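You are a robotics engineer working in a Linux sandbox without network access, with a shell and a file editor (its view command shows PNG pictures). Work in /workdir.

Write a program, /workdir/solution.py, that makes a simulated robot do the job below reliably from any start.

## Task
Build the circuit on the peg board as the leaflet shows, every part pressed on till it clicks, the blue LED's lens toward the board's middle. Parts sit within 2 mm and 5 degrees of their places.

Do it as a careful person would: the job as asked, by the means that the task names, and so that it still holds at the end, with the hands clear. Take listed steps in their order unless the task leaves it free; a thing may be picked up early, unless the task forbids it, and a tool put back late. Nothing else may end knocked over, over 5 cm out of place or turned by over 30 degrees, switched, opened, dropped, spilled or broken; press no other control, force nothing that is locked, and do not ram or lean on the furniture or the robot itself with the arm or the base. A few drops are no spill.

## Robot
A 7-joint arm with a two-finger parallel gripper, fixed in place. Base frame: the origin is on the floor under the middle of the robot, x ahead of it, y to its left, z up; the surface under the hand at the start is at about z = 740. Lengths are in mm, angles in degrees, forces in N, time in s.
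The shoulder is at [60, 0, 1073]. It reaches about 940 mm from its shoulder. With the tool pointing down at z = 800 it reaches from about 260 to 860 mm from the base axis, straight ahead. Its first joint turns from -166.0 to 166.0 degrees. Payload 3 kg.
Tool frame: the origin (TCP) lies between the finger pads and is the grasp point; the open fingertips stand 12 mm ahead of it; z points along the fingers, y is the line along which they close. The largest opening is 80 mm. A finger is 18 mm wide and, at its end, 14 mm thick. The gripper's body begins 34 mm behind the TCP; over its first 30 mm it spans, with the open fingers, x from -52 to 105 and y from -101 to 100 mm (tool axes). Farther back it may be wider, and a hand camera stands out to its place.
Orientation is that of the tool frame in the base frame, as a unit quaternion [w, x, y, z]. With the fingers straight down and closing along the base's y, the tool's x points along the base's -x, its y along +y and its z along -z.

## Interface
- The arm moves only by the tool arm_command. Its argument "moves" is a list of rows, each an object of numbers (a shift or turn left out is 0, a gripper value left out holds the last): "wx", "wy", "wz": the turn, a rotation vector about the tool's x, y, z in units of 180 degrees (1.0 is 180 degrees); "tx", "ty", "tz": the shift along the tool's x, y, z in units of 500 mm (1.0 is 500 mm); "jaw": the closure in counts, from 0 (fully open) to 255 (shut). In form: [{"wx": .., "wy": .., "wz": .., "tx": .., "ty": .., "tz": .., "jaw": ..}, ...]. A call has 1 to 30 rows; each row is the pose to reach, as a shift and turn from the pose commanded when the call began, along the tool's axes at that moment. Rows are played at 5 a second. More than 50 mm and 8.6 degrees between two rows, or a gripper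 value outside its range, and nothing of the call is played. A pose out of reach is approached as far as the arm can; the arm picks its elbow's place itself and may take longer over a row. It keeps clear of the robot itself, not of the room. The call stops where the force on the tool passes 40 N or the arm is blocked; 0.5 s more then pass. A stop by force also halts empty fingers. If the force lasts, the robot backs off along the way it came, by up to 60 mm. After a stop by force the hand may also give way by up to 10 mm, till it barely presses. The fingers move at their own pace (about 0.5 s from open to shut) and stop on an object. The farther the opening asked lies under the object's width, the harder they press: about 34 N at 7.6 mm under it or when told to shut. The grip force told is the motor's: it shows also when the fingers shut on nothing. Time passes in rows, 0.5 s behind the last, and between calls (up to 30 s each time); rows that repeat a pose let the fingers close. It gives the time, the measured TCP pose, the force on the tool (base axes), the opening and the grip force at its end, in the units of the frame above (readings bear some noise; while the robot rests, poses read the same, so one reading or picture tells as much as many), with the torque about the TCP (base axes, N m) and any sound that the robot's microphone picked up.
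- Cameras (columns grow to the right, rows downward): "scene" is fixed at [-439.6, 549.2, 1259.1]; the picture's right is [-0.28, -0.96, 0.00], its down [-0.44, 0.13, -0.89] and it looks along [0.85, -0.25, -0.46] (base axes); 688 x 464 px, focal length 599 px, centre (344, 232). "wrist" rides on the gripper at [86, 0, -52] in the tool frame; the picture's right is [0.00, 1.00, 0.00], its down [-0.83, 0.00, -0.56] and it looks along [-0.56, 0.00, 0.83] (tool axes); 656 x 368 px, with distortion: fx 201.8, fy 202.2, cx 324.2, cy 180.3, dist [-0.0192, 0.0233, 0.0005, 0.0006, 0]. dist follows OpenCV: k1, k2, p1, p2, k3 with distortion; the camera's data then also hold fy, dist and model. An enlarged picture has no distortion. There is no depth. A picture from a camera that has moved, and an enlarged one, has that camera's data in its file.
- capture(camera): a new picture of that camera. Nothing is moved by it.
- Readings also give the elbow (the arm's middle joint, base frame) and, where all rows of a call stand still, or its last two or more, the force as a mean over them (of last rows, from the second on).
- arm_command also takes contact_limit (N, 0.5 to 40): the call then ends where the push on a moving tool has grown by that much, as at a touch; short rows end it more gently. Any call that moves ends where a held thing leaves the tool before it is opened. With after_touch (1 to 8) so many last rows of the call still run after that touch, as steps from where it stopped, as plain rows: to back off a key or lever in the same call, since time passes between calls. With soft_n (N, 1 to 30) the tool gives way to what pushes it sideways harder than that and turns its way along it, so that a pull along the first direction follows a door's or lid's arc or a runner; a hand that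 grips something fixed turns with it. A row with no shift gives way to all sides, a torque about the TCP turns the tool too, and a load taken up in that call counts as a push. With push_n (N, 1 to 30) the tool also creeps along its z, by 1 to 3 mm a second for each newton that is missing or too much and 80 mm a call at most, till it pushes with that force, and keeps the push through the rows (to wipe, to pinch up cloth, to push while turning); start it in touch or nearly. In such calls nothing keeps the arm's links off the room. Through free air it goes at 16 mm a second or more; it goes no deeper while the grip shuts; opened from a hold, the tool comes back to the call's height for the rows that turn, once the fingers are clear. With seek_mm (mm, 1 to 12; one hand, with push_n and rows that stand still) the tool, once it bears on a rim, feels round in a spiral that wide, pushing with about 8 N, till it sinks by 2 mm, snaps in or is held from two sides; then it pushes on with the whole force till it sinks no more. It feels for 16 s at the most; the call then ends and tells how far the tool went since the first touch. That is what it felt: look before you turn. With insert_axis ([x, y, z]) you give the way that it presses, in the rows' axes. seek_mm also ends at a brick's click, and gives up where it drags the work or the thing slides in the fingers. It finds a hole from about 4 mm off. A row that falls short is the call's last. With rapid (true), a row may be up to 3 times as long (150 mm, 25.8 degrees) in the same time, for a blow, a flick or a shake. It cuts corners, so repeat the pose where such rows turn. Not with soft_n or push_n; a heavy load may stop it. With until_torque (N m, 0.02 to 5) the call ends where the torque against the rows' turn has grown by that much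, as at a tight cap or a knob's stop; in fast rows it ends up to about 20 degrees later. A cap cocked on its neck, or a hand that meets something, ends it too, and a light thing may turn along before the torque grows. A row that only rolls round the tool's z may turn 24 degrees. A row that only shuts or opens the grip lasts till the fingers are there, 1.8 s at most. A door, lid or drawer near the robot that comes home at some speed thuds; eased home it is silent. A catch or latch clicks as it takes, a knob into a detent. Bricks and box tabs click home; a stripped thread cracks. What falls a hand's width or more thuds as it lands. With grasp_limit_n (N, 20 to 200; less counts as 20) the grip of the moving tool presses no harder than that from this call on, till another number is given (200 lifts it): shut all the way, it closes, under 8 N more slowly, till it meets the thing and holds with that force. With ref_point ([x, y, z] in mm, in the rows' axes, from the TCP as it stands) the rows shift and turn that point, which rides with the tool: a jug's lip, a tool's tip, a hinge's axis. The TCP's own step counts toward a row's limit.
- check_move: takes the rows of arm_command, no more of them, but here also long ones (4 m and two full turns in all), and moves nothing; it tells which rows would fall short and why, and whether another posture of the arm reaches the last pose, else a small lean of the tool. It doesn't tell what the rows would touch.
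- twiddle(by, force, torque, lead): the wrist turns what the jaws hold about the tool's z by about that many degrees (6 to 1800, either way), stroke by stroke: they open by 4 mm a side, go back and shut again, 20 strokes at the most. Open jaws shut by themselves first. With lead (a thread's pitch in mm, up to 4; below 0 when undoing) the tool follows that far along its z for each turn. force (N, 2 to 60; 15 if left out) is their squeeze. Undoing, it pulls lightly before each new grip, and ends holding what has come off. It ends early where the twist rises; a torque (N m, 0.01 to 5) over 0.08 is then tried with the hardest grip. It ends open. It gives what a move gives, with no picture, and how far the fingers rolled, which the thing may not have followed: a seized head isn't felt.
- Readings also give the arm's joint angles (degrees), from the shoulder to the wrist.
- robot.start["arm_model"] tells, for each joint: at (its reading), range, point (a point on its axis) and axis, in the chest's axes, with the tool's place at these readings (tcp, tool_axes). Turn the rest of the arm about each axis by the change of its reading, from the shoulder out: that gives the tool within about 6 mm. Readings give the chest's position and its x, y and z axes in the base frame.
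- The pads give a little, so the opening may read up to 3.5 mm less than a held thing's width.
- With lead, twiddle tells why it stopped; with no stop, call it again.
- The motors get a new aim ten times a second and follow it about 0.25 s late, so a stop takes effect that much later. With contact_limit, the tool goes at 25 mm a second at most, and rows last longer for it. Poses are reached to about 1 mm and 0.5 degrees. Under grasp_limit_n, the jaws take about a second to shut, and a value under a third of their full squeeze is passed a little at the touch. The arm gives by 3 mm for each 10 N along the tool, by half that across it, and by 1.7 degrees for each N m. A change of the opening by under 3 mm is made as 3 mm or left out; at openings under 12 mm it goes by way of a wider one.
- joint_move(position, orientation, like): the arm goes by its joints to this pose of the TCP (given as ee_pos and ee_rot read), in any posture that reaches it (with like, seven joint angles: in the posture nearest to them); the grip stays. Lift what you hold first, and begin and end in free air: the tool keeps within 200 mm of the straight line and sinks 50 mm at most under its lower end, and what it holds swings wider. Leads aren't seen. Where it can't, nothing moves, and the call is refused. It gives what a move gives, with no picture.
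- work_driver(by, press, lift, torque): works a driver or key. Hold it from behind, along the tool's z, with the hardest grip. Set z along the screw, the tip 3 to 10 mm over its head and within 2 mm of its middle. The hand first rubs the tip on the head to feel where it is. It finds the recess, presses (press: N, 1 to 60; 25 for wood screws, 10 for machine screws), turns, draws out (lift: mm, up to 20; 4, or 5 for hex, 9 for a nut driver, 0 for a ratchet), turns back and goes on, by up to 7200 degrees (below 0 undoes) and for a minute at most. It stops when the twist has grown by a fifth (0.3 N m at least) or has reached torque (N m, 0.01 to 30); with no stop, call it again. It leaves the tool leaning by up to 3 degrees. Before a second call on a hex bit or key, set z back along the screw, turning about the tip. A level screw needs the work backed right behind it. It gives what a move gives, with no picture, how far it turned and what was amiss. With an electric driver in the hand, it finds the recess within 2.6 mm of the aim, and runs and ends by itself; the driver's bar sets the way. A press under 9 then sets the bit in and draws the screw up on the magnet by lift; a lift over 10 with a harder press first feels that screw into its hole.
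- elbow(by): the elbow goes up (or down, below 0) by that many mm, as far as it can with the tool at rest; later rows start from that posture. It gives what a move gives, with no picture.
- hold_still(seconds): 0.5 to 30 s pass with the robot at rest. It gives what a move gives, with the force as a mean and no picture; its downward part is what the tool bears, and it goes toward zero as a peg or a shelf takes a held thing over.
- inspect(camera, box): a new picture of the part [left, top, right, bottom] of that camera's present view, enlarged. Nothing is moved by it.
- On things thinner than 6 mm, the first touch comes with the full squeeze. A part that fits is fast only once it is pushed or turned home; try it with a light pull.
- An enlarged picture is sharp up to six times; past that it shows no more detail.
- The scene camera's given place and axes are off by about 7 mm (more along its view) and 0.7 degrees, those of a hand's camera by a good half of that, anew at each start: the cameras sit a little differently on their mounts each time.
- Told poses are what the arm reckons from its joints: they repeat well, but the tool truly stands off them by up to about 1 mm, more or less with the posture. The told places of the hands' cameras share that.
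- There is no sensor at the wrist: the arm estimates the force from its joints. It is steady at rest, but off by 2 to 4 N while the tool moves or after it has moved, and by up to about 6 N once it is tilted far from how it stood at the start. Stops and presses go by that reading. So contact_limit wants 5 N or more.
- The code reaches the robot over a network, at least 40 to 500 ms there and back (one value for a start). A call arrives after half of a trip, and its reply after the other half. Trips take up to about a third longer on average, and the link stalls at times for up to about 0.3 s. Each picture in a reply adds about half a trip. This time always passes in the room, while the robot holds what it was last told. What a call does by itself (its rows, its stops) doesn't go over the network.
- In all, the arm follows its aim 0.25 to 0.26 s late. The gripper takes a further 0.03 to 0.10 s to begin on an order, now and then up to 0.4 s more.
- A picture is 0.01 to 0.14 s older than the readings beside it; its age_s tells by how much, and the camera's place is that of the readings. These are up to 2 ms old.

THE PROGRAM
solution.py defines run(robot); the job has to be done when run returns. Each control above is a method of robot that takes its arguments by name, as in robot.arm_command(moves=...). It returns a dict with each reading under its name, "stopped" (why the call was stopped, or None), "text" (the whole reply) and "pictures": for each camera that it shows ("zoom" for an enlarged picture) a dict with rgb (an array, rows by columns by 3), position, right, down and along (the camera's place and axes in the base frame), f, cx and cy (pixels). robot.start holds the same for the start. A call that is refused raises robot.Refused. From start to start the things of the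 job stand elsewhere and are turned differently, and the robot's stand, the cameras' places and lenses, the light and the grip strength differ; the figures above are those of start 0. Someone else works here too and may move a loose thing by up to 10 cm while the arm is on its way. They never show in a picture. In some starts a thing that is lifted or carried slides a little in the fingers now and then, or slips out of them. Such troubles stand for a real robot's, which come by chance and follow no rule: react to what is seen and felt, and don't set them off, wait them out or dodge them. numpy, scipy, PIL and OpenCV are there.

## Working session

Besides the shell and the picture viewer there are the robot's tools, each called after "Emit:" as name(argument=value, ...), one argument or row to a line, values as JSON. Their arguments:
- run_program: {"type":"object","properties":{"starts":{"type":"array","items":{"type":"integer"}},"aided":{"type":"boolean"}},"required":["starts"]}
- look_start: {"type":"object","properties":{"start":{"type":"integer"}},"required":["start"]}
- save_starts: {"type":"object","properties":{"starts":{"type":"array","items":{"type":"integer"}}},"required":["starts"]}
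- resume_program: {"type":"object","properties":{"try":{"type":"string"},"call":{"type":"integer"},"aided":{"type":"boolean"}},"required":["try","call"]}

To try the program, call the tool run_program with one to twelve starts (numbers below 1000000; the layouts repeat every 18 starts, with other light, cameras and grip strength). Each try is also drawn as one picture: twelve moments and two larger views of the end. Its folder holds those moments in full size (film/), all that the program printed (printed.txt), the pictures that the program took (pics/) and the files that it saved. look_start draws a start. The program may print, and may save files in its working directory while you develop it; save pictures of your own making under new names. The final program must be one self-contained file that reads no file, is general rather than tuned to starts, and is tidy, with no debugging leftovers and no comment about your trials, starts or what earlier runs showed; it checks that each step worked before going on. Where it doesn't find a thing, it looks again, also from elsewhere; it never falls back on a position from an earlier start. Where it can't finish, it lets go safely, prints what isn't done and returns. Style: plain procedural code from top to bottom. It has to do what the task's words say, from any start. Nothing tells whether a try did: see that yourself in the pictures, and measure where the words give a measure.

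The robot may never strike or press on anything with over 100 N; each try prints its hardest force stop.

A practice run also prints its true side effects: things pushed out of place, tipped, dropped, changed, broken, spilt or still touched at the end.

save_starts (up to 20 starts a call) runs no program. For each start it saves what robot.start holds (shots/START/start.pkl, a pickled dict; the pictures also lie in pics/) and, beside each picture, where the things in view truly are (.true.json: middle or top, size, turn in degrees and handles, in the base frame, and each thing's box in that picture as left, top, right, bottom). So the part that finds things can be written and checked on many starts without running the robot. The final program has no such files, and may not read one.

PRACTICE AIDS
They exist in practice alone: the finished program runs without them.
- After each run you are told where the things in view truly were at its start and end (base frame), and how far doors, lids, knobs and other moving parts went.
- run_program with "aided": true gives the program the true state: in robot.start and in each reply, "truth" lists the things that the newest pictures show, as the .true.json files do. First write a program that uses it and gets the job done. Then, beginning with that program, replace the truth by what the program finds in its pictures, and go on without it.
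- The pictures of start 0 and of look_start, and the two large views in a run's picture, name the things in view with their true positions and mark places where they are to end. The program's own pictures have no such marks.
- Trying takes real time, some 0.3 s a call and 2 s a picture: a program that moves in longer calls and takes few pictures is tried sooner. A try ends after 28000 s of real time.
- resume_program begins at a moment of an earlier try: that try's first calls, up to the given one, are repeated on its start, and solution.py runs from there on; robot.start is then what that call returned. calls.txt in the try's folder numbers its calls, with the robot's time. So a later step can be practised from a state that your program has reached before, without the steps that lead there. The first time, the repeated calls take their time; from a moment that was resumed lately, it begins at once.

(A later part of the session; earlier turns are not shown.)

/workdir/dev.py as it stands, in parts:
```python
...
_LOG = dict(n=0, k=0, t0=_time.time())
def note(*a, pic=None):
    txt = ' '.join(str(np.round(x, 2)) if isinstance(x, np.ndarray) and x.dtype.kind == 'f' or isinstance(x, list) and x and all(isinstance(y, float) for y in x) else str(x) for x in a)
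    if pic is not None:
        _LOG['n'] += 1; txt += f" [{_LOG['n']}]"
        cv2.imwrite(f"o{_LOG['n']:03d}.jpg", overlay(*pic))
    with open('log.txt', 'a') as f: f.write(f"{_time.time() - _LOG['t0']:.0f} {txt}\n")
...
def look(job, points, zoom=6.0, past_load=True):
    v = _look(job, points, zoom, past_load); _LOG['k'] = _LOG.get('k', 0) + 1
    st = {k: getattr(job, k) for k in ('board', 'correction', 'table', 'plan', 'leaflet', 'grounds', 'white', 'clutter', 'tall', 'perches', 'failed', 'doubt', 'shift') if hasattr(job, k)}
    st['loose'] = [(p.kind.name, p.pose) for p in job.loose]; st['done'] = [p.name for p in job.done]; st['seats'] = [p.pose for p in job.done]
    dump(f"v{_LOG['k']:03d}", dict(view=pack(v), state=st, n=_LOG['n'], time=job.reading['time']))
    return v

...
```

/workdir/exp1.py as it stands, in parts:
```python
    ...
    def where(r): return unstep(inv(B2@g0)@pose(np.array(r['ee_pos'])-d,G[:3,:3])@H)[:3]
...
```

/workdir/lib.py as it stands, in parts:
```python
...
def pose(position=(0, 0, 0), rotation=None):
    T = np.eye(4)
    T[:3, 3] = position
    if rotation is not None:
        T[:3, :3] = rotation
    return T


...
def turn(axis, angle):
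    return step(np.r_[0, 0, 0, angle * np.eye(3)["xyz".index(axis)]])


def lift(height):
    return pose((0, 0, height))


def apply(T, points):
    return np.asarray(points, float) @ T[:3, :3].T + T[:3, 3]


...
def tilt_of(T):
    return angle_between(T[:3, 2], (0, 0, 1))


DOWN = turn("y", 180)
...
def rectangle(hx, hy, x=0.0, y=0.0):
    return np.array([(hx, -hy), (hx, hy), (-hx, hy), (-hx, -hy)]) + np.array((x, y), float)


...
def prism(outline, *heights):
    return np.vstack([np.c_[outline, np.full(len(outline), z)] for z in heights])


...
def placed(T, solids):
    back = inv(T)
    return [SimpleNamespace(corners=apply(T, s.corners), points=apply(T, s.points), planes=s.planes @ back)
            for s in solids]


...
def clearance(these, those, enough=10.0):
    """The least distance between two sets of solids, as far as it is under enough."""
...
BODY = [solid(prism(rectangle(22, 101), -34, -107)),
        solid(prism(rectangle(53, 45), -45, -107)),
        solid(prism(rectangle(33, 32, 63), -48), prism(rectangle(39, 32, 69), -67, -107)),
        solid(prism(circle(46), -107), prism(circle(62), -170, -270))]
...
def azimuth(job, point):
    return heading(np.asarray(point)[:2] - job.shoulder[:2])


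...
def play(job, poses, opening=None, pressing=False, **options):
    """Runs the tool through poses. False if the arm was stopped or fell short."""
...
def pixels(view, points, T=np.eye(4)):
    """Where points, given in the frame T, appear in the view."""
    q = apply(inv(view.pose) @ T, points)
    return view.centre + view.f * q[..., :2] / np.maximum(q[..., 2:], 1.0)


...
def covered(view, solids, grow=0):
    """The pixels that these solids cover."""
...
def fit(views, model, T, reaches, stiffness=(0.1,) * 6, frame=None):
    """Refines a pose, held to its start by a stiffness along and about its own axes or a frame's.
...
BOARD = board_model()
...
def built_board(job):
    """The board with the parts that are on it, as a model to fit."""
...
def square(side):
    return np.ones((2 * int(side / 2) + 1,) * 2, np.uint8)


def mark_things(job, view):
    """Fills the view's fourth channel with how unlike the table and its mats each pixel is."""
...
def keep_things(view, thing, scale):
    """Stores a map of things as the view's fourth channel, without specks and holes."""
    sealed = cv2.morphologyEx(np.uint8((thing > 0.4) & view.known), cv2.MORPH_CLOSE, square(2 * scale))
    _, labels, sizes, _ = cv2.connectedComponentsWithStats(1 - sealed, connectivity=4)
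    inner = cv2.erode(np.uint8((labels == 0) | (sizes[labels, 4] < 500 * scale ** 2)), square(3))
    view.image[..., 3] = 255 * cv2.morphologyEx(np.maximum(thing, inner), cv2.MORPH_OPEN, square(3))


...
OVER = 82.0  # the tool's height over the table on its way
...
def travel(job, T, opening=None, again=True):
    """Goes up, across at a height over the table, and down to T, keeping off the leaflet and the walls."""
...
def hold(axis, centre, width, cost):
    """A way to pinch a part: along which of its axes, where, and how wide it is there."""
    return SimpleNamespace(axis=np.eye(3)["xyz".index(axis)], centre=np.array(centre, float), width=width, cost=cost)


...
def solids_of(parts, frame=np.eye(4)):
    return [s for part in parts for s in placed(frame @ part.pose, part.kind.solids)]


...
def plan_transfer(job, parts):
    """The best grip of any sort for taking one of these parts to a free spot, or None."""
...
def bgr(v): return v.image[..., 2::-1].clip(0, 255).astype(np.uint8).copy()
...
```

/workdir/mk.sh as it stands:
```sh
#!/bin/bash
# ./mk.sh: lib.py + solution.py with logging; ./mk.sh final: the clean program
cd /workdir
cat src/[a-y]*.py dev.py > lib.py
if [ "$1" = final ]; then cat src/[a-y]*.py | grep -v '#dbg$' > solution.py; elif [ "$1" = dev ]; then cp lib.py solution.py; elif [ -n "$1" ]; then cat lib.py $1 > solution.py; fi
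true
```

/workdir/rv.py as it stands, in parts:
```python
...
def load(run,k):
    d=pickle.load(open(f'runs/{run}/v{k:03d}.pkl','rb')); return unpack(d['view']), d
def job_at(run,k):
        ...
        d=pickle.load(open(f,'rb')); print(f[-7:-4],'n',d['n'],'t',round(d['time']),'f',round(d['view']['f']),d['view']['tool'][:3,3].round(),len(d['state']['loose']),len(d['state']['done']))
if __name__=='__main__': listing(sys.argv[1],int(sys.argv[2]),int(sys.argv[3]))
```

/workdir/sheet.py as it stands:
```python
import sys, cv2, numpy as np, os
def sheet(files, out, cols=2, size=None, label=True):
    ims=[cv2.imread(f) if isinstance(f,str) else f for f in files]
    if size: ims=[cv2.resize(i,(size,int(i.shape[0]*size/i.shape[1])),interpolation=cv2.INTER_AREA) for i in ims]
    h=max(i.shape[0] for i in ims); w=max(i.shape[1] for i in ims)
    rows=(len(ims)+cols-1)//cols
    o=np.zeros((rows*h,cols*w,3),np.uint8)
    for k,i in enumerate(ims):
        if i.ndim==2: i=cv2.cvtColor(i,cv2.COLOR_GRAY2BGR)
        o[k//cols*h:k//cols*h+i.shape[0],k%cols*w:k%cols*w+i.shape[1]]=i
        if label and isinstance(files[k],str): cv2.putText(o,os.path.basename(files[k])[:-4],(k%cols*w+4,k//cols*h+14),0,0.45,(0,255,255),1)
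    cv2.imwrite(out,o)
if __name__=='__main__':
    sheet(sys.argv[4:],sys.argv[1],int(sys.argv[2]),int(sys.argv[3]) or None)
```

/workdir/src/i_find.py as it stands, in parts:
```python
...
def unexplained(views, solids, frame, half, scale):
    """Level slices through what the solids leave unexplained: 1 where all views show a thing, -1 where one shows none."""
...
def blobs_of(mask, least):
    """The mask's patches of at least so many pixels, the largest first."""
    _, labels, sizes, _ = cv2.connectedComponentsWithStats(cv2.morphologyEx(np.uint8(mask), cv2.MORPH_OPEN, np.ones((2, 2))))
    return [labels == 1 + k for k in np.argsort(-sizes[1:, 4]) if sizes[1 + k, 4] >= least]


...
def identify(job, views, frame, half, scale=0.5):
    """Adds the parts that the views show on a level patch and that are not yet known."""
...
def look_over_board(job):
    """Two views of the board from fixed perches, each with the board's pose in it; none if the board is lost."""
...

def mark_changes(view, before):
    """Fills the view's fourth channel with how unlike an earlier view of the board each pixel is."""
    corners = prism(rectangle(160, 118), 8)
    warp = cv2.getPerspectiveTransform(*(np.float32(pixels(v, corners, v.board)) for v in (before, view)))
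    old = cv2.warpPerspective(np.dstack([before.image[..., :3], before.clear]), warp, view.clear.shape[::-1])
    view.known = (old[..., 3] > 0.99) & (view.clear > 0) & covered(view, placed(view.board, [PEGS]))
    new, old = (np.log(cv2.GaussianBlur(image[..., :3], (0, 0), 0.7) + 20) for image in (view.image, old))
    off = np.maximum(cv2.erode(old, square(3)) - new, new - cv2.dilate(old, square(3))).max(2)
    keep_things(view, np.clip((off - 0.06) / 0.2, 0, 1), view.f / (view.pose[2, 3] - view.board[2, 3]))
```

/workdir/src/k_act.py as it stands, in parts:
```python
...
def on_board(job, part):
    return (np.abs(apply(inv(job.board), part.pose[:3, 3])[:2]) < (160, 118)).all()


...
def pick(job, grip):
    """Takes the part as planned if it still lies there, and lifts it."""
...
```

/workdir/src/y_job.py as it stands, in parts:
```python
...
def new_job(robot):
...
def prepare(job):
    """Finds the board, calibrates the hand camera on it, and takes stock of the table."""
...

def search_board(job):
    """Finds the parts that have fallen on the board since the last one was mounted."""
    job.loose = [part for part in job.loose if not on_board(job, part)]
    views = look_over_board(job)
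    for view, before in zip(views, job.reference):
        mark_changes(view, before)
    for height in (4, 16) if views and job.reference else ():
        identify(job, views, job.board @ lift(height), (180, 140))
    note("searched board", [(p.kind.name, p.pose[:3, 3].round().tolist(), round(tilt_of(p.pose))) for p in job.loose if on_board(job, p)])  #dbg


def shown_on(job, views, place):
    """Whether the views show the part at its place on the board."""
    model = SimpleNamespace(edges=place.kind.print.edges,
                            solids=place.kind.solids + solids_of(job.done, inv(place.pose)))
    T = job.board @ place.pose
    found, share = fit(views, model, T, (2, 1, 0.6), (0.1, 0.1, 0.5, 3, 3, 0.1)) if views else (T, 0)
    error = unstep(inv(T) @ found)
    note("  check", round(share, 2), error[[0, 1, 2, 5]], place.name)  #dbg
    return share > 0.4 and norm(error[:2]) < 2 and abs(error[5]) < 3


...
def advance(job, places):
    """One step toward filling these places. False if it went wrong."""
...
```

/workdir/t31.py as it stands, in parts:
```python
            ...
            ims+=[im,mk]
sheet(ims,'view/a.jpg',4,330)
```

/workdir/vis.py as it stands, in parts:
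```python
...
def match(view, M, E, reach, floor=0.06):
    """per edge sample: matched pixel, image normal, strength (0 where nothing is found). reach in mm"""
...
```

View /workdir/view/b.jpg

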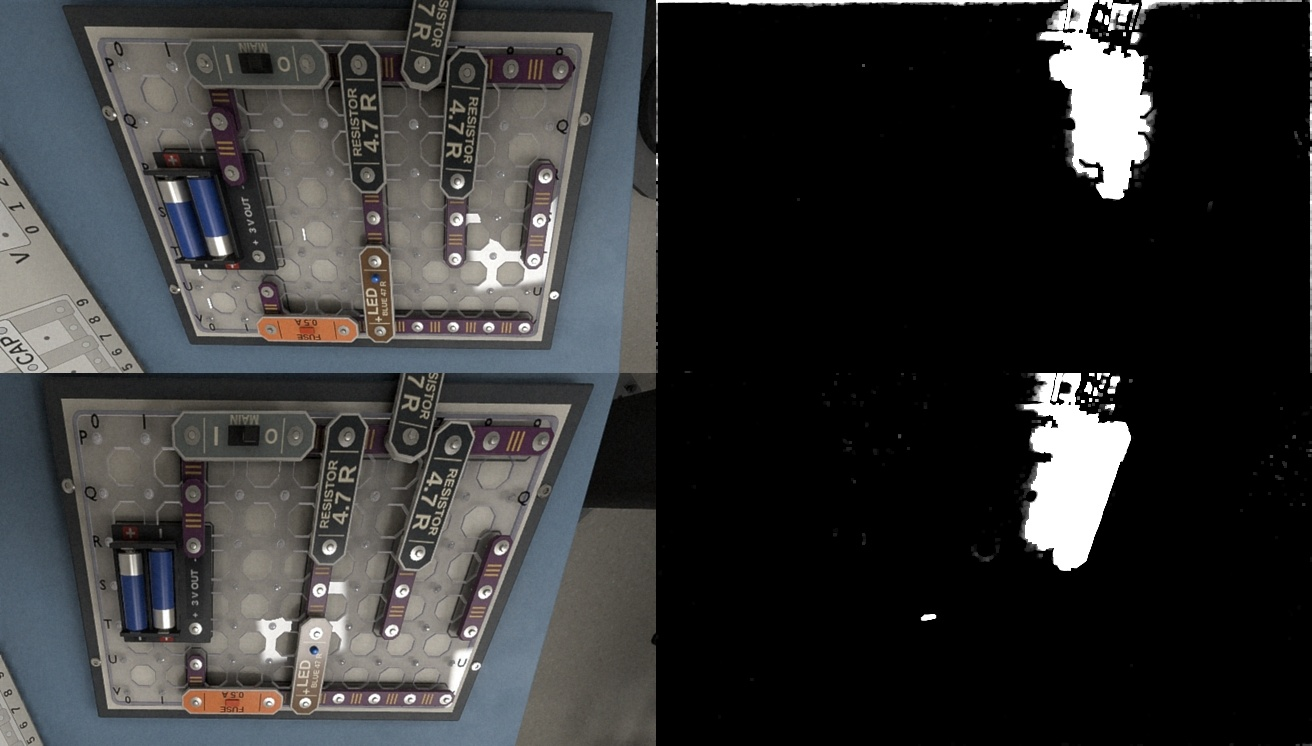

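```bash
cd /workdir && cp -r src src_v024 && python - <<'EOF'
import re
def sub(path, old, new):
    s=open(path).read(); assert s.count(old)==1, (path, old, s.count(old)); open(path,'w').write(s.replace(old,new))
s=open('src/i_find.py').read()
i=s.index('def mark_changes')
s=s[:i]+'''def mark_changes(job, view, before):
    """Marks things as on the table, but on the board by how unlike an earlier view from the same perch each pixel is."""
    mark_things(job, view)
    scale, corners = view.f / (view.pose[2, 3] - view.board[2, 3]), prism(rectangle(160, 118), 8)
    warp = cv2.getPerspectiveTransform(*(np.float32(pixels(v, corners, v.board)) for v in (before, view)))
    old = cv2.warpPerspective(np.dstack([before.image[..., :3], before.clear]), warp, view.clear.shape[::-1])
    there = covered(view, placed(view.board, BOARD.solids + solids_of(job.done)), round(1.5 * scale))
    view.known = np.where(there, (old[..., 3] > 0.99) & (view.clear > 0), view.known)
    new, old = (np.log(cv2.GaussianBlur(image[..., :3], (0, 0), 0.55 * scale) + 20) for image in (view.image, old))
    off = np.maximum(cv2.erode(old, square(2 * scale)) - new, new - cv2.dilate(old, square(2 * scale))).max(2)
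    keep_things(view, np.where(there, np.clip((off - 0.06) / 0.2, 0, 1), view.image[..., 3] / 255), scale)
'''
open('src/i_find.py','w').write(s)
s=open('src/y_job.py').read()
i,j=s.index('def search_board'),s.index('def shown_on')
s=s[:i]+'''def changed_patches(job, views, scale=0.5):
    """The points of each patch of the board that has changed, but not by a known part."""
    for view, before in zip(views, job.reference):
        mark_changes(job, view, before)
    frame, half = job.board @ lift(2), np.array((156, 114))
    shown = unexplained(views, solids_of(job.loose), frame, half, scale).max(0) > 0
    shown = cv2.morphologyEx(np.uint8(shown), cv2.MORPH_CLOSE, square(6 * scale))
    return [apply(frame, np.c_[np.argwhere(blob)[:, ::-1] / scale - half, np.zeros(blob.sum())])
            for blob in blobs_of(shown, 120 * scale ** 2)]


def search_board(job):
    """Finds the parts that lie loose on the board."""
    job.loose = [part for part in job.loose if not on_board(job, part)]
    views = look_over_board(job)
    if not (views and job.reference):
        return
    note("search", _LOG["k"] - 1, "ref", job.reference[0].k)  #dbg
    for patch in changed_patches(job, views)[:3]:
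        frame = pose(patch.mean(0)) @ pose(rotation=job.board[:3, :3])
        half = np.full(2, 60 + 0.6 * max(max(place.kind.size) for place in job.todo))
        close = []
        for perch, view, before in zip(job.perches, views, job.reference):
            travel(job, job.board @ perch, 80)
            close.append(look(job, apply(frame, prism(rectangle(*half), 10))))
            close[-1].board = view.board
            mark_changes(job, close[-1], before)
        for height in (2, 14):
            identify(job, close, frame @ lift(height), half)
    note("searched board", [(p.kind.name, p.pose[:3, 3].round().tolist(), round(tilt_of(p.pose))) for p in job.loose if on_board(job, p)])  #dbg


'''+s[j:]
open('src/y_job.py','w').write(s)
sub('src/k_act.py','''    return (np.abs(apply(inv(job.board), part.pose[:3, 3])[:2]) < (160, 118)).all()''','''    return (np.abs(apply(inv(job.board) @ part.pose, part.kind.corners)[:, :2]) < (153, 111)).all(1).any()''')
sub('dev.py',"_LOG['k'] = _LOG.get('k', 0) + 1","_LOG['k'] = v.k = _LOG.get('k', 0) + 1")
EOF
cat > exp14.py <<'EOF'


# data on parts that lie on the board: some are mounted, the rest are let fall over it one by one
def run(robot):
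    job = new_job(robot)
    prepare(job)
    rng = np.random.default_rng(int(abs(robot.start['pictures']['scene']['position'][0]) * 1000))
    keep = [3, 8, 12][int(rng.integers(3))]
    for _ in range(keep + 6):
        if len(job.done) < keep:
            advance(job, [place for place in job.todo if place.level == job.todo[0].level])
    dropped = 0
    for part in sorted(job.loose, key=lambda p: rng.random()):
        grip = plan_transfer(job, [part])
        if not grip or grip.cost > 12 or not pick(job, grip):
            continue
        at = apply(job.board, (rng.uniform(-150, 150), rng.uniform(-110, 115), 0))
        T = pose((*at[:2], job.table + OVER)) @ turn('z', azimuth(job, at) + rng.uniform(-90, 90)) @ DOWN
        if clearance(placed(T, BODY), job.tall, 20) < 10:
            T = pose((*job.board[:2, 3], job.table + OVER)) @ turn('z', azimuth(job, at)) @ DOWN
        A = pose(np.r_[rng.uniform(-30, 30, 2), 0]) @ T
        travel(job, A)
        play(job, [A, T, T, T], min(80, grip.hold.width + 8)); job.load = None
        note('DROPPED', part.kind.name, inv(job.board) @ T[:, 3])
        search_board(job)
        job.loose = [p for p in job.loose if not on_board(job, p)]
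        job.reference = look_over_board(job)
        dropped += 1
        if dropped >= 8: break
EOF
./mk.sh exp14.py; python -c "import solution"
```

```text
(no output)
```

Emit:
run_program(
  starts=[19,26,29,32],
)

```text
start 19: the program ran to its end; ended at 737 s after 562 calls; force stops 1, the hardest at 40 N; side effects: none; picture: runs/025_start19/film.png
truly, at the start (base frame, mm): peg board middle [540.0, 75.0, 750.0], turned -90.0 degrees; battery block middle [645.0, 436.0, 757.0], turned -6.0 degrees; six-stud link middle [557.0, 394.0, 751.0], turned -93.0 degrees; six-stud link middle [514.0, 397.0, 751.0], turned -95.0 degrees; three-stud link middle [476.0, 453.0, 751.0], turned -97.0 degrees; three-stud link middle [466.0, 349.0, 751.0], turned -99.0 degrees; three-stud link middle [433.0, 457.0, 751.0], turned -96.0 degrees; two-stud link middle [415.0, 391.0, 751.0], turned -167.0 degrees; two-stud link middle [390.0, 459.0, 751.0], turned -99.0 degrees; two-stud link middle [585.0, 282.0, 749.0], turned -110.0 degrees; two-stud link middle [665.0, 357.0, 751.0], turned -24.0 degrees; slide switch module middle [495.0, -330.0, 749.0], turned -145.0 degrees; fuse module middle [397.0, -292.0, 749.0], turned -144.0 degrees; resistor module middle [405.0, -136.0, 749.0], turned 108.0 degrees; resistor module middle [469.0, -166.0, 751.0], turned -74.0 degrees; resistor module middle [511.0, -243.0, 751.0], turned 10.0 degrees
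truly, at the end (base frame, mm): peg board middle [539.0, 75.0, 750.0], turned -90.0 degrees; battery block middle [539.0, 165.0, 768.0], turned 0.0 degrees; six-stud link middle [624.0, 19.0, 762.0], turned -90.0 degrees; six-stud link middle [456.0, 19.0, 762.0], turned -90.0 degrees; three-stud link middle [540.0, 5.0, 762.0], turned -180.0 degrees; three-stud link middle [539.0, 61.0, 762.0], turned -180.0 degrees; three-stud link middle [540.0, -51.0, 762.0], turned -180.0 degrees; two-stud link middle [609.0, 145.0, 762.0], turned -180.0 degrees; two-stud link middle [581.0, 145.0, 770.0], turned -180.0 degrees; two-stud link middle [575.0, 66.0, 777.0], turned -164.0 degrees; two-stud link middle [469.0, 145.0, 762.0], turned 0.0 degrees; slide switch module middle [623.0, 117.0, 770.0], turned -90.0 degrees; fuse module middle [455.0, 117.0, 770.0], turned -90.0 degrees; resistor module middle [479.0, -22.0, 762.0], turned -97.0 degrees; resistor module middle [535.0, -79.0, 758.0], turned 125.0 degrees; resistor module middle [595.0, 61.0, 770.0], turned 0.0 degrees

start 26: the program ran to its end; ended at 747 s after 509 calls; force stops 0; side effects: none; picture: runs/025_start26/film.png
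truly, at the start (base frame, mm): peg board middle [419.0, 440.0, 750.0], turned -42.0 degrees; battery block middle [226.0, 791.0, 757.0], turned 9.0 degrees; six-stud link middle [207.0, 680.0, 751.0], turned -45.0 degrees; six-stud link middle [176.0, 651.0, 751.0], turned -48.0 degrees; three-stud link middle [109.0, 661.0, 751.0], turned -50.0 degrees; three-stud link middle [154.0, 593.0, 751.0], turned 39.0 degrees; three-stud link middle [77.0, 632.0, 751.0], turned -49.0 degrees; two-stud link middle [172.0, 527.0, 751.0], turned 147.0 degrees; two-stud link middle [46.0, 602.0, 751.0], turned -51.0 degrees; two-stud link middle [113.0, 528.0, 751.0], turned -51.0 degrees; two-stud link middle [270.0, 690.0, 751.0], turned -143.0 degrees; slide switch module middle [654.0, 155.0, 751.0], turned -33.0 degrees; fuse module middle [561.0, 62.0, 749.0], turned 171.0 degrees; resistor module middle [490.0, 138.0, 749.0], turned 41.0 degrees; resistor module middle [601.0, 132.0, 751.0], turned -43.0 degrees; resistor module middle [604.0, 283.0, 751.0], turned -44.0 degrees
truly, at the end (base frame, mm): peg board middle [419.0, 440.0, 750.0], turned -42.0 degrees; battery block middle [351.0, 500.0, 768.0], turned 48.0 degrees; six-stud link middle [157.0, 665.0, 751.0], turned -44.0 degrees; six-stud link middle [516.0, 465.0, 762.0], turned -42.0 degrees; three-stud link middle [429.0, 430.0, 762.0], turned -132.0 degrees; three-stud link middle [470.0, 393.0, 762.0], turned 48.0 degrees; three-stud link middle [512.0, 355.0, 762.0], turned -132.0 degrees; two-stud link middle [500.0, 442.0, 760.0], turned 29.0 degrees; two-stud link middle [463.0, 555.0, 753.0], turned -130.0 degrees; two-stud link middle [320.0, 435.0, 762.0], turned -132.0 degrees; two-stud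 link middle [413.0, 539.0, 762.0], turned -132.0 degrees; slide switch module middle [421.0, 452.0, 766.0], turned 159.0 degrees; fuse module middle [581.0, 362.0, 745.0], turned 48.0 degrees; resistor module middle [491.0, 139.0, 749.0], turned 41.0 degrees; resistor module middle [327.0, 486.0, 780.0], turned -44.0 degrees; resistor module middle [604.0, 284.0, 751.0], turned -43.0 degrees

start 29: the program ran to its end; ended at 532 s after 388 calls; force stops 0; side effects: none; picture: runs/025_start29/film.png
truly, at the start (base frame, mm): peg board middle [358.0, 475.0, 750.0], turned -46.0 degrees; battery block middle [159.0, 796.0, 757.0], turned -81.0 degrees; six-stud link middle [160.0, 696.0, 751.0], turned -40.0 degrees; six-stud link middle [131.0, 665.0, 751.0], turned -42.0 degrees; three-stud link middle [64.0, 668.0, 751.0], turned -44.0 degrees; three-stud link middle [141.0, 598.0, 751.0], turned -46.0 degrees; three-stud link middle [26.0, 613.0, 751.0], turned 110.0 degrees; two-stud link middle [116.0, 556.0, 751.0], turned -78.0 degrees; two-stud link middle [260.0, 648.0, 751.0], turned 73.0 degrees; two-stud link middle [81.0, 536.0, 751.0], turned -46.0 degrees; two-stud link middle [279.0, 710.0, 751.0], turned -72.0 degrees; slide switch module middle [613.0, 199.0, 751.0], turned -52.0 degrees; fuse module middle [527.0, 136.0, 751.0], turned -56.0 degrees; resistor module middle [454.0, 183.0, 748.0], turned 25.0 degrees; resistor module middle [570.0, 167.0, 751.0], turned -50.0 degrees; resistor module middle [591.0, 317.0, 751.0], turned -50.0 degrees
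truly, at the end (base frame, mm): peg board middle [358.0, 475.0, 750.0], turned -46.0 degrees; battery block middle [406.0, 464.0, 769.0], turned -16.0 degrees; six-stud link middle [145.0, 638.0, 751.0], turned -48.0 degrees; six-stud link middle [457.0, 493.0, 762.0], turned -45.0 degrees; three-stud link middle [295.0, 444.0, 761.0], turned -46.0 degrees; three-stud link middle [141.0, 598.0, 751.0], turned -46.0 degrees; three-stud link middle [274.0, 407.0, 757.0], turned -21.0 degrees; two-stud link middle [115.0, 556.0, 751.0], turned -78.0 degrees; two-stud link middle [359.0, 574.0, 762.0], turned 45.0 degrees; two-stud link middle [427.0, 504.0, 767.0], turned -174.0 degrees; two-stud link middle [259.0, 476.0, 762.0], turned -136.0 degrees; slide switch module middle [437.0, 408.0, 762.0], turned 159.0 degrees; fuse module middle [527.0, 136.0, 751.0], turned -56.0 degrees; resistor module middle [329.0, 517.0, 767.0], turned 141.0 degrees; resistor module middle [294.0, 563.0, 765.0], turned -45.0 degrees; resistor module middle [591.0, 317.0, 751.0], turned -50.0 degrees

start 32: the program ran to its end; ended at 933 s after 692 calls; force stops 0; side effects: none; picture: runs/025_start32/film.png
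truly, at the start (base frame, mm): peg board middle [400.0, 435.0, 750.0], turned -45.0 degrees; battery block middle [223.0, 782.0, 757.0], turned -87.0 degrees; six-stud link middle [172.0, 695.0, 751.0], turned -52.0 degrees; six-stud link middle [173.0, 633.0, 751.0], turned -45.0 degrees; three-stud link middle [172.0, 450.0, 748.0], turned 153.0 degrees; three-stud link middle [219.0, 519.0, 749.0], turned -116.0 degrees; three-stud link middle [76.0, 609.0, 751.0], turned -46.0 degrees; two-stud link middle [148.0, 537.0, 751.0], turned -46.0 degrees; two-stud link middle [47.0, 586.0, 751.0], turned 112.0 degrees; two-stud link middle [274.0, 670.0, 751.0], turned -178.0 degrees; two-stud link middle [321.0, 621.0, 749.0], turned 177.0 degrees; slide switch module middle [639.0, 174.0, 751.0], turned -44.0 degrees; fuse module middle [569.0, 61.0, 751.0], turned 160.0 degrees; resistor module middle [493.0, 132.0, 749.0], turned 70.0 degrees; resistor module middle [602.0, 136.0, 751.0], turned -41.0 degrees; resistor module middle [627.0, 358.0, 751.0], turned 153.0 degrees
truly, at the end (base frame, mm): peg board middle [399.0, 435.0, 750.0], turned -45.0 degrees; battery block middle [336.0, 499.0, 768.0], turned 44.0 degrees; six-stud link middle [380.0, 336.0, 762.0], turned -45.0 degrees; six-stud link middle [498.0, 455.0, 762.0], turned -45.0 degrees; three-stud link middle [409.0, 425.0, 762.0], turned -135.0 degrees; three-stud link middle [489.0, 346.0, 762.0], turned -135.0 degrees; three-stud link middle [449.0, 385.0, 762.0], turned -135.0 degrees; two-stud link middle [380.0, 514.0, 770.0], turned -135.0 degrees; two-stud link middle [300.0, 435.0, 762.0], turned 45.0 degrees; two-stud link middle [399.0, 534.0, 762.0], turned -135.0 degrees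; two-stud link middle [353.0, 547.0, 763.0], turned -46.0 degrees; slide switch module middle [429.0, 524.0, 770.0], turned -45.0 degrees; fuse module middle [310.0, 405.0, 770.0], turned 135.0 degrees; resistor module middle [434.0, 330.0, 765.0], turned 30.0 degrees; resistor module middle [449.0, 465.0, 770.0], turned 45.0 degrees; resistor module middle [344.0, 414.0, 763.0], turned 116.0 degrees
```

```bash
cd /workdir && for s in 19 26 29 32; do echo == $s; grep -E "DROPPED|search" runs/025_start$s/log.txt | cut -c1-200; done
```

```text
== 19
648 DROPPED LED [121.73 -32.56  69.12   1.  ]
654 search 114 ref 111
659 searched board [('LED', [497.0, -56.0, 766.0], 25)]
680 DROPPED capacitor [-38.06  43.53  69.09   1.  ]
686 search 121 ref 118
698 searched board []
724 DROPPED resistor [119.54 -38.32  69.12   1.  ]
730 search 130 ref 127
744 searched board []
767 DROPPED resistor [119.1   10.59  69.12   1.  ]
773 search 139 ref 136
780 searched board []
803 DROPPED two-stud link [ 3.58 27.54 69.1   1.  ]
808 search 146 ref 143
826 searched board [('two-stud link', [575.0, 66.0, 780.0], 1)]
== 26
542 DROPPED fuse [118.51  17.26  69.33   1.  ]
548 search 80 ref 77
554 searched board []
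576 DROPPED motor [ 15.34 -87.32  69.08   1.  ]
581 search 87 ref 84
592 searched board []
616 DROPPED two-stud link [87.37 55.7  69.29  1.  ]
621 search 96 ref 93
634 searched board []
658 DROPPED capacitor [-98.22  76.57  68.96   1.  ]
662 search 105 ref 102
669 searched board []
691 DROPPED switch [-3.9  24.69 69.11  1.  ]
697 search 112 ref 109
704 searched board []
732 DROPPED two-stud link [-35.55  78.84  69.08   1.  ]
737 search 119 ref 116
743 searched board []
766 DROPPED lamp [78.87 76.19 69.29  1.  ]
773 search 126 ref 123
778 searched board [('lamp', [503.0, 451.0, 769.0], 3)]
801 DROPPED resistor [-86.36 -39.61  68.92   1.  ]
808 search 133 ref 130
815 searched board [('resistor', [326.0, 487.0, 782.0], 0)]
== 29
295 DROPPED switch [99.27 -8.65 69.16  1.  ]
300 search 54 ref 50
305 searched board []
343 DROPPED battery [43.46 46.16 69.16  1.  ]
349 search 61 ref 58
356 searched board []
387 DROPPED three-stud link [ 10.24 -63.38  69.06   1.  ]
395 search 68 ref 65
402 searched board []
428 DROPPED capacitor [-82.36   9.41  69.05   1.  ]
434 search 75 ref 72
441 searched board []
468 DROPPED resistor [-111.9    -7.47   69.02    1.  ]
473 search 82 ref 79
482 searched board []
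508 DROPPED three-stud link [-34.18 -69.61  69.03   1.  ]
513 search 89 ref 86
526 searched board [('three-stud link', [293.0, 443.0, 765.0], 27)]
554 DROPPED resistor [-76.3   27.56  69.07   1.  ]
559 search 99 ref 95
565 searched board []
589 DROPPED two-stud link [ 9.72 57.57 69.15  1.  ]
594 search 106 ref 103
599 searched board [('two-stud link', [425.0, 503.0, 770.0], 43)]
== 32
801 DROPPED capacitor [-78.56 -85.06  69.16   1.  ]
807 search 128 ref 125
813 searched board []
838 DROPPED resistor [ 69.6  -45.36  69.08   1.  ]
844 search 135 ref 132
851 searched board []
873 DROPPED motor [-126.    -76.06   69.18    1.  ]
879 search 142 ref 139
886 searched board []
907 DROPPED capacitor [35.02 38.1  69.07  1.  ]
911 search 149 ref 146
919 searched board [('capacitor', [446.0, 459.0, 775.0], 5)]
948 DROPPED two-stud link [-109.57   58.92   69.13    1.  ]
954 search 156 ref 153
960 searched board [('two-stud link', [354.0, 547.0, 766.0], 23)]
987 DROPPED LED [94.75  4.09 69.06  1.  ]
992 search 163 ref 160
999 searched board []
1026 DROPPED resistor [-21.7  -56.31  69.12   1.  ]
1032 search 170 ref 167
1040 searched board []
```

```bash
cd /workdir && cat > bd.py <<'EOF'
"""dataset of on-board drops"""
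from rv import *
import re, lib
from sheet import sheet
def cases(pattern='025_*'):
    out=[]
    for d in sorted(glob.glob('runs/'+pattern)):
        L=open(d+'/log.txt').read().split('\n'); name=None
        for l in L:
            m=re.match(r'\d+ DROPPED (.*?) \[',l)
            if m: name=m.group(1)
            m=re.match(r'\d+ search (\d+) ref (\d+)',l)
            if m and name: out.append((d[5:],int(m.group(1)),int(m.group(2)),name)); name=None
    return out
def case(run,k,r,name=None,patch=0):
    job,_=job_at(run,k)
    views=[load(run,i)[0] for i in (k,k+1)]; ref=[load(run,i)[0] for i in (r,r+1)]
    for v in views+ref: v.board=fit([v],built_board(job),job.board,(4,2,1,.6),(.1,.1,3,10,10,.1))[0]
    job.reference=ref; job.loose=[p for p in job.loose if not on_board(job,p)]
    close=[load(run,i)[0] for i in (k+2+2*patch,k+3+2*patch)]
    for c,v in zip(close,views): c.board=v.board
    return job,views,close
if __name__=='__main__':
    C=cases(); ims=[]
    for c in C[int(sys.argv[1]):int(sys.argv[2])]:
        job,views,close=case(*c); print(c,[(len(p)*4,apply(inv(job.board),p.mean(0)).round()) for p in changed_patches(job,views)],round(close[0].f))
        for v,b in zip(close,job.reference):
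            mark_changes(job,v,b)
            ims+=[bgr(v)[:,130:530],cv2.cvtColor((v.image[...,3]*np.where(v.known,1,.4)).astype(np.uint8),cv2.COLOR_GRAY2BGR)[:,130:530]]
    sheet(ims,'view/a.jpg',4,400)
EOF
./mk.sh; python bd.py 0 5; cp view/a.jpg view/b.jpg; python bd.py 5 10
```

```text
('025_start19', 114, 111, 'LED') [(1440, array([126., -37.,   2.]))] 481
('025_start19', 121, 118, 'capacitor') [(3312, array([-38.,  55.,   2.])), (132, array([152., -38.,   2.]))] 619
('025_start19', 130, 127, 'resistor') [(2264, array([ 97., -57.,   2.])), (120, array([152., -38.,   2.]))] 527
('025_start19', 139, 136, 'resistor') [(1948, array([139., -23.,   2.]))] 454
('025_start19', 146, 143, 'two-stud link') [(724, array([13., 41.,  2.])), (124, array([152., -43.,   2.]))] 585
('025_start26', 80, 77, 'fuse') [(532, array([151.,  42.,   2.]))] 478
('025_start26', 87, 84, 'motor') [(2556, array([ 53., -79.,   2.])), (216, array([153.,  45.,   2.]))] 486
('025_start26', 96, 93, 'two-stud link') [(932, array([60., 57.,  2.])), (188, array([153.,  46.,   2.]))] 500Traceback (most recent call last):
  File "/workdir/bd.py", line 26, in <module>
    job,views,close=case(*c); print(c,[(len(p)*4,apply(inv(job.board),p.mean(0)).round()) for p in changed_patches(job,views)],round(close[0].f))
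                    ~~~~^^^^
  File "/workdir/bd.py", line 16, in case
    job,_=job_at(run,k)
          ~~~~~~^^^^^^^
  File "/workdir/rv.py", line 10, in job_at
    st['loose']=[SimpleNamespace(kind=KINDS[n],pose=T) for n,T in st['loose']]
                                      ~~~~~^^^
KeyError: 'overturned module'
```

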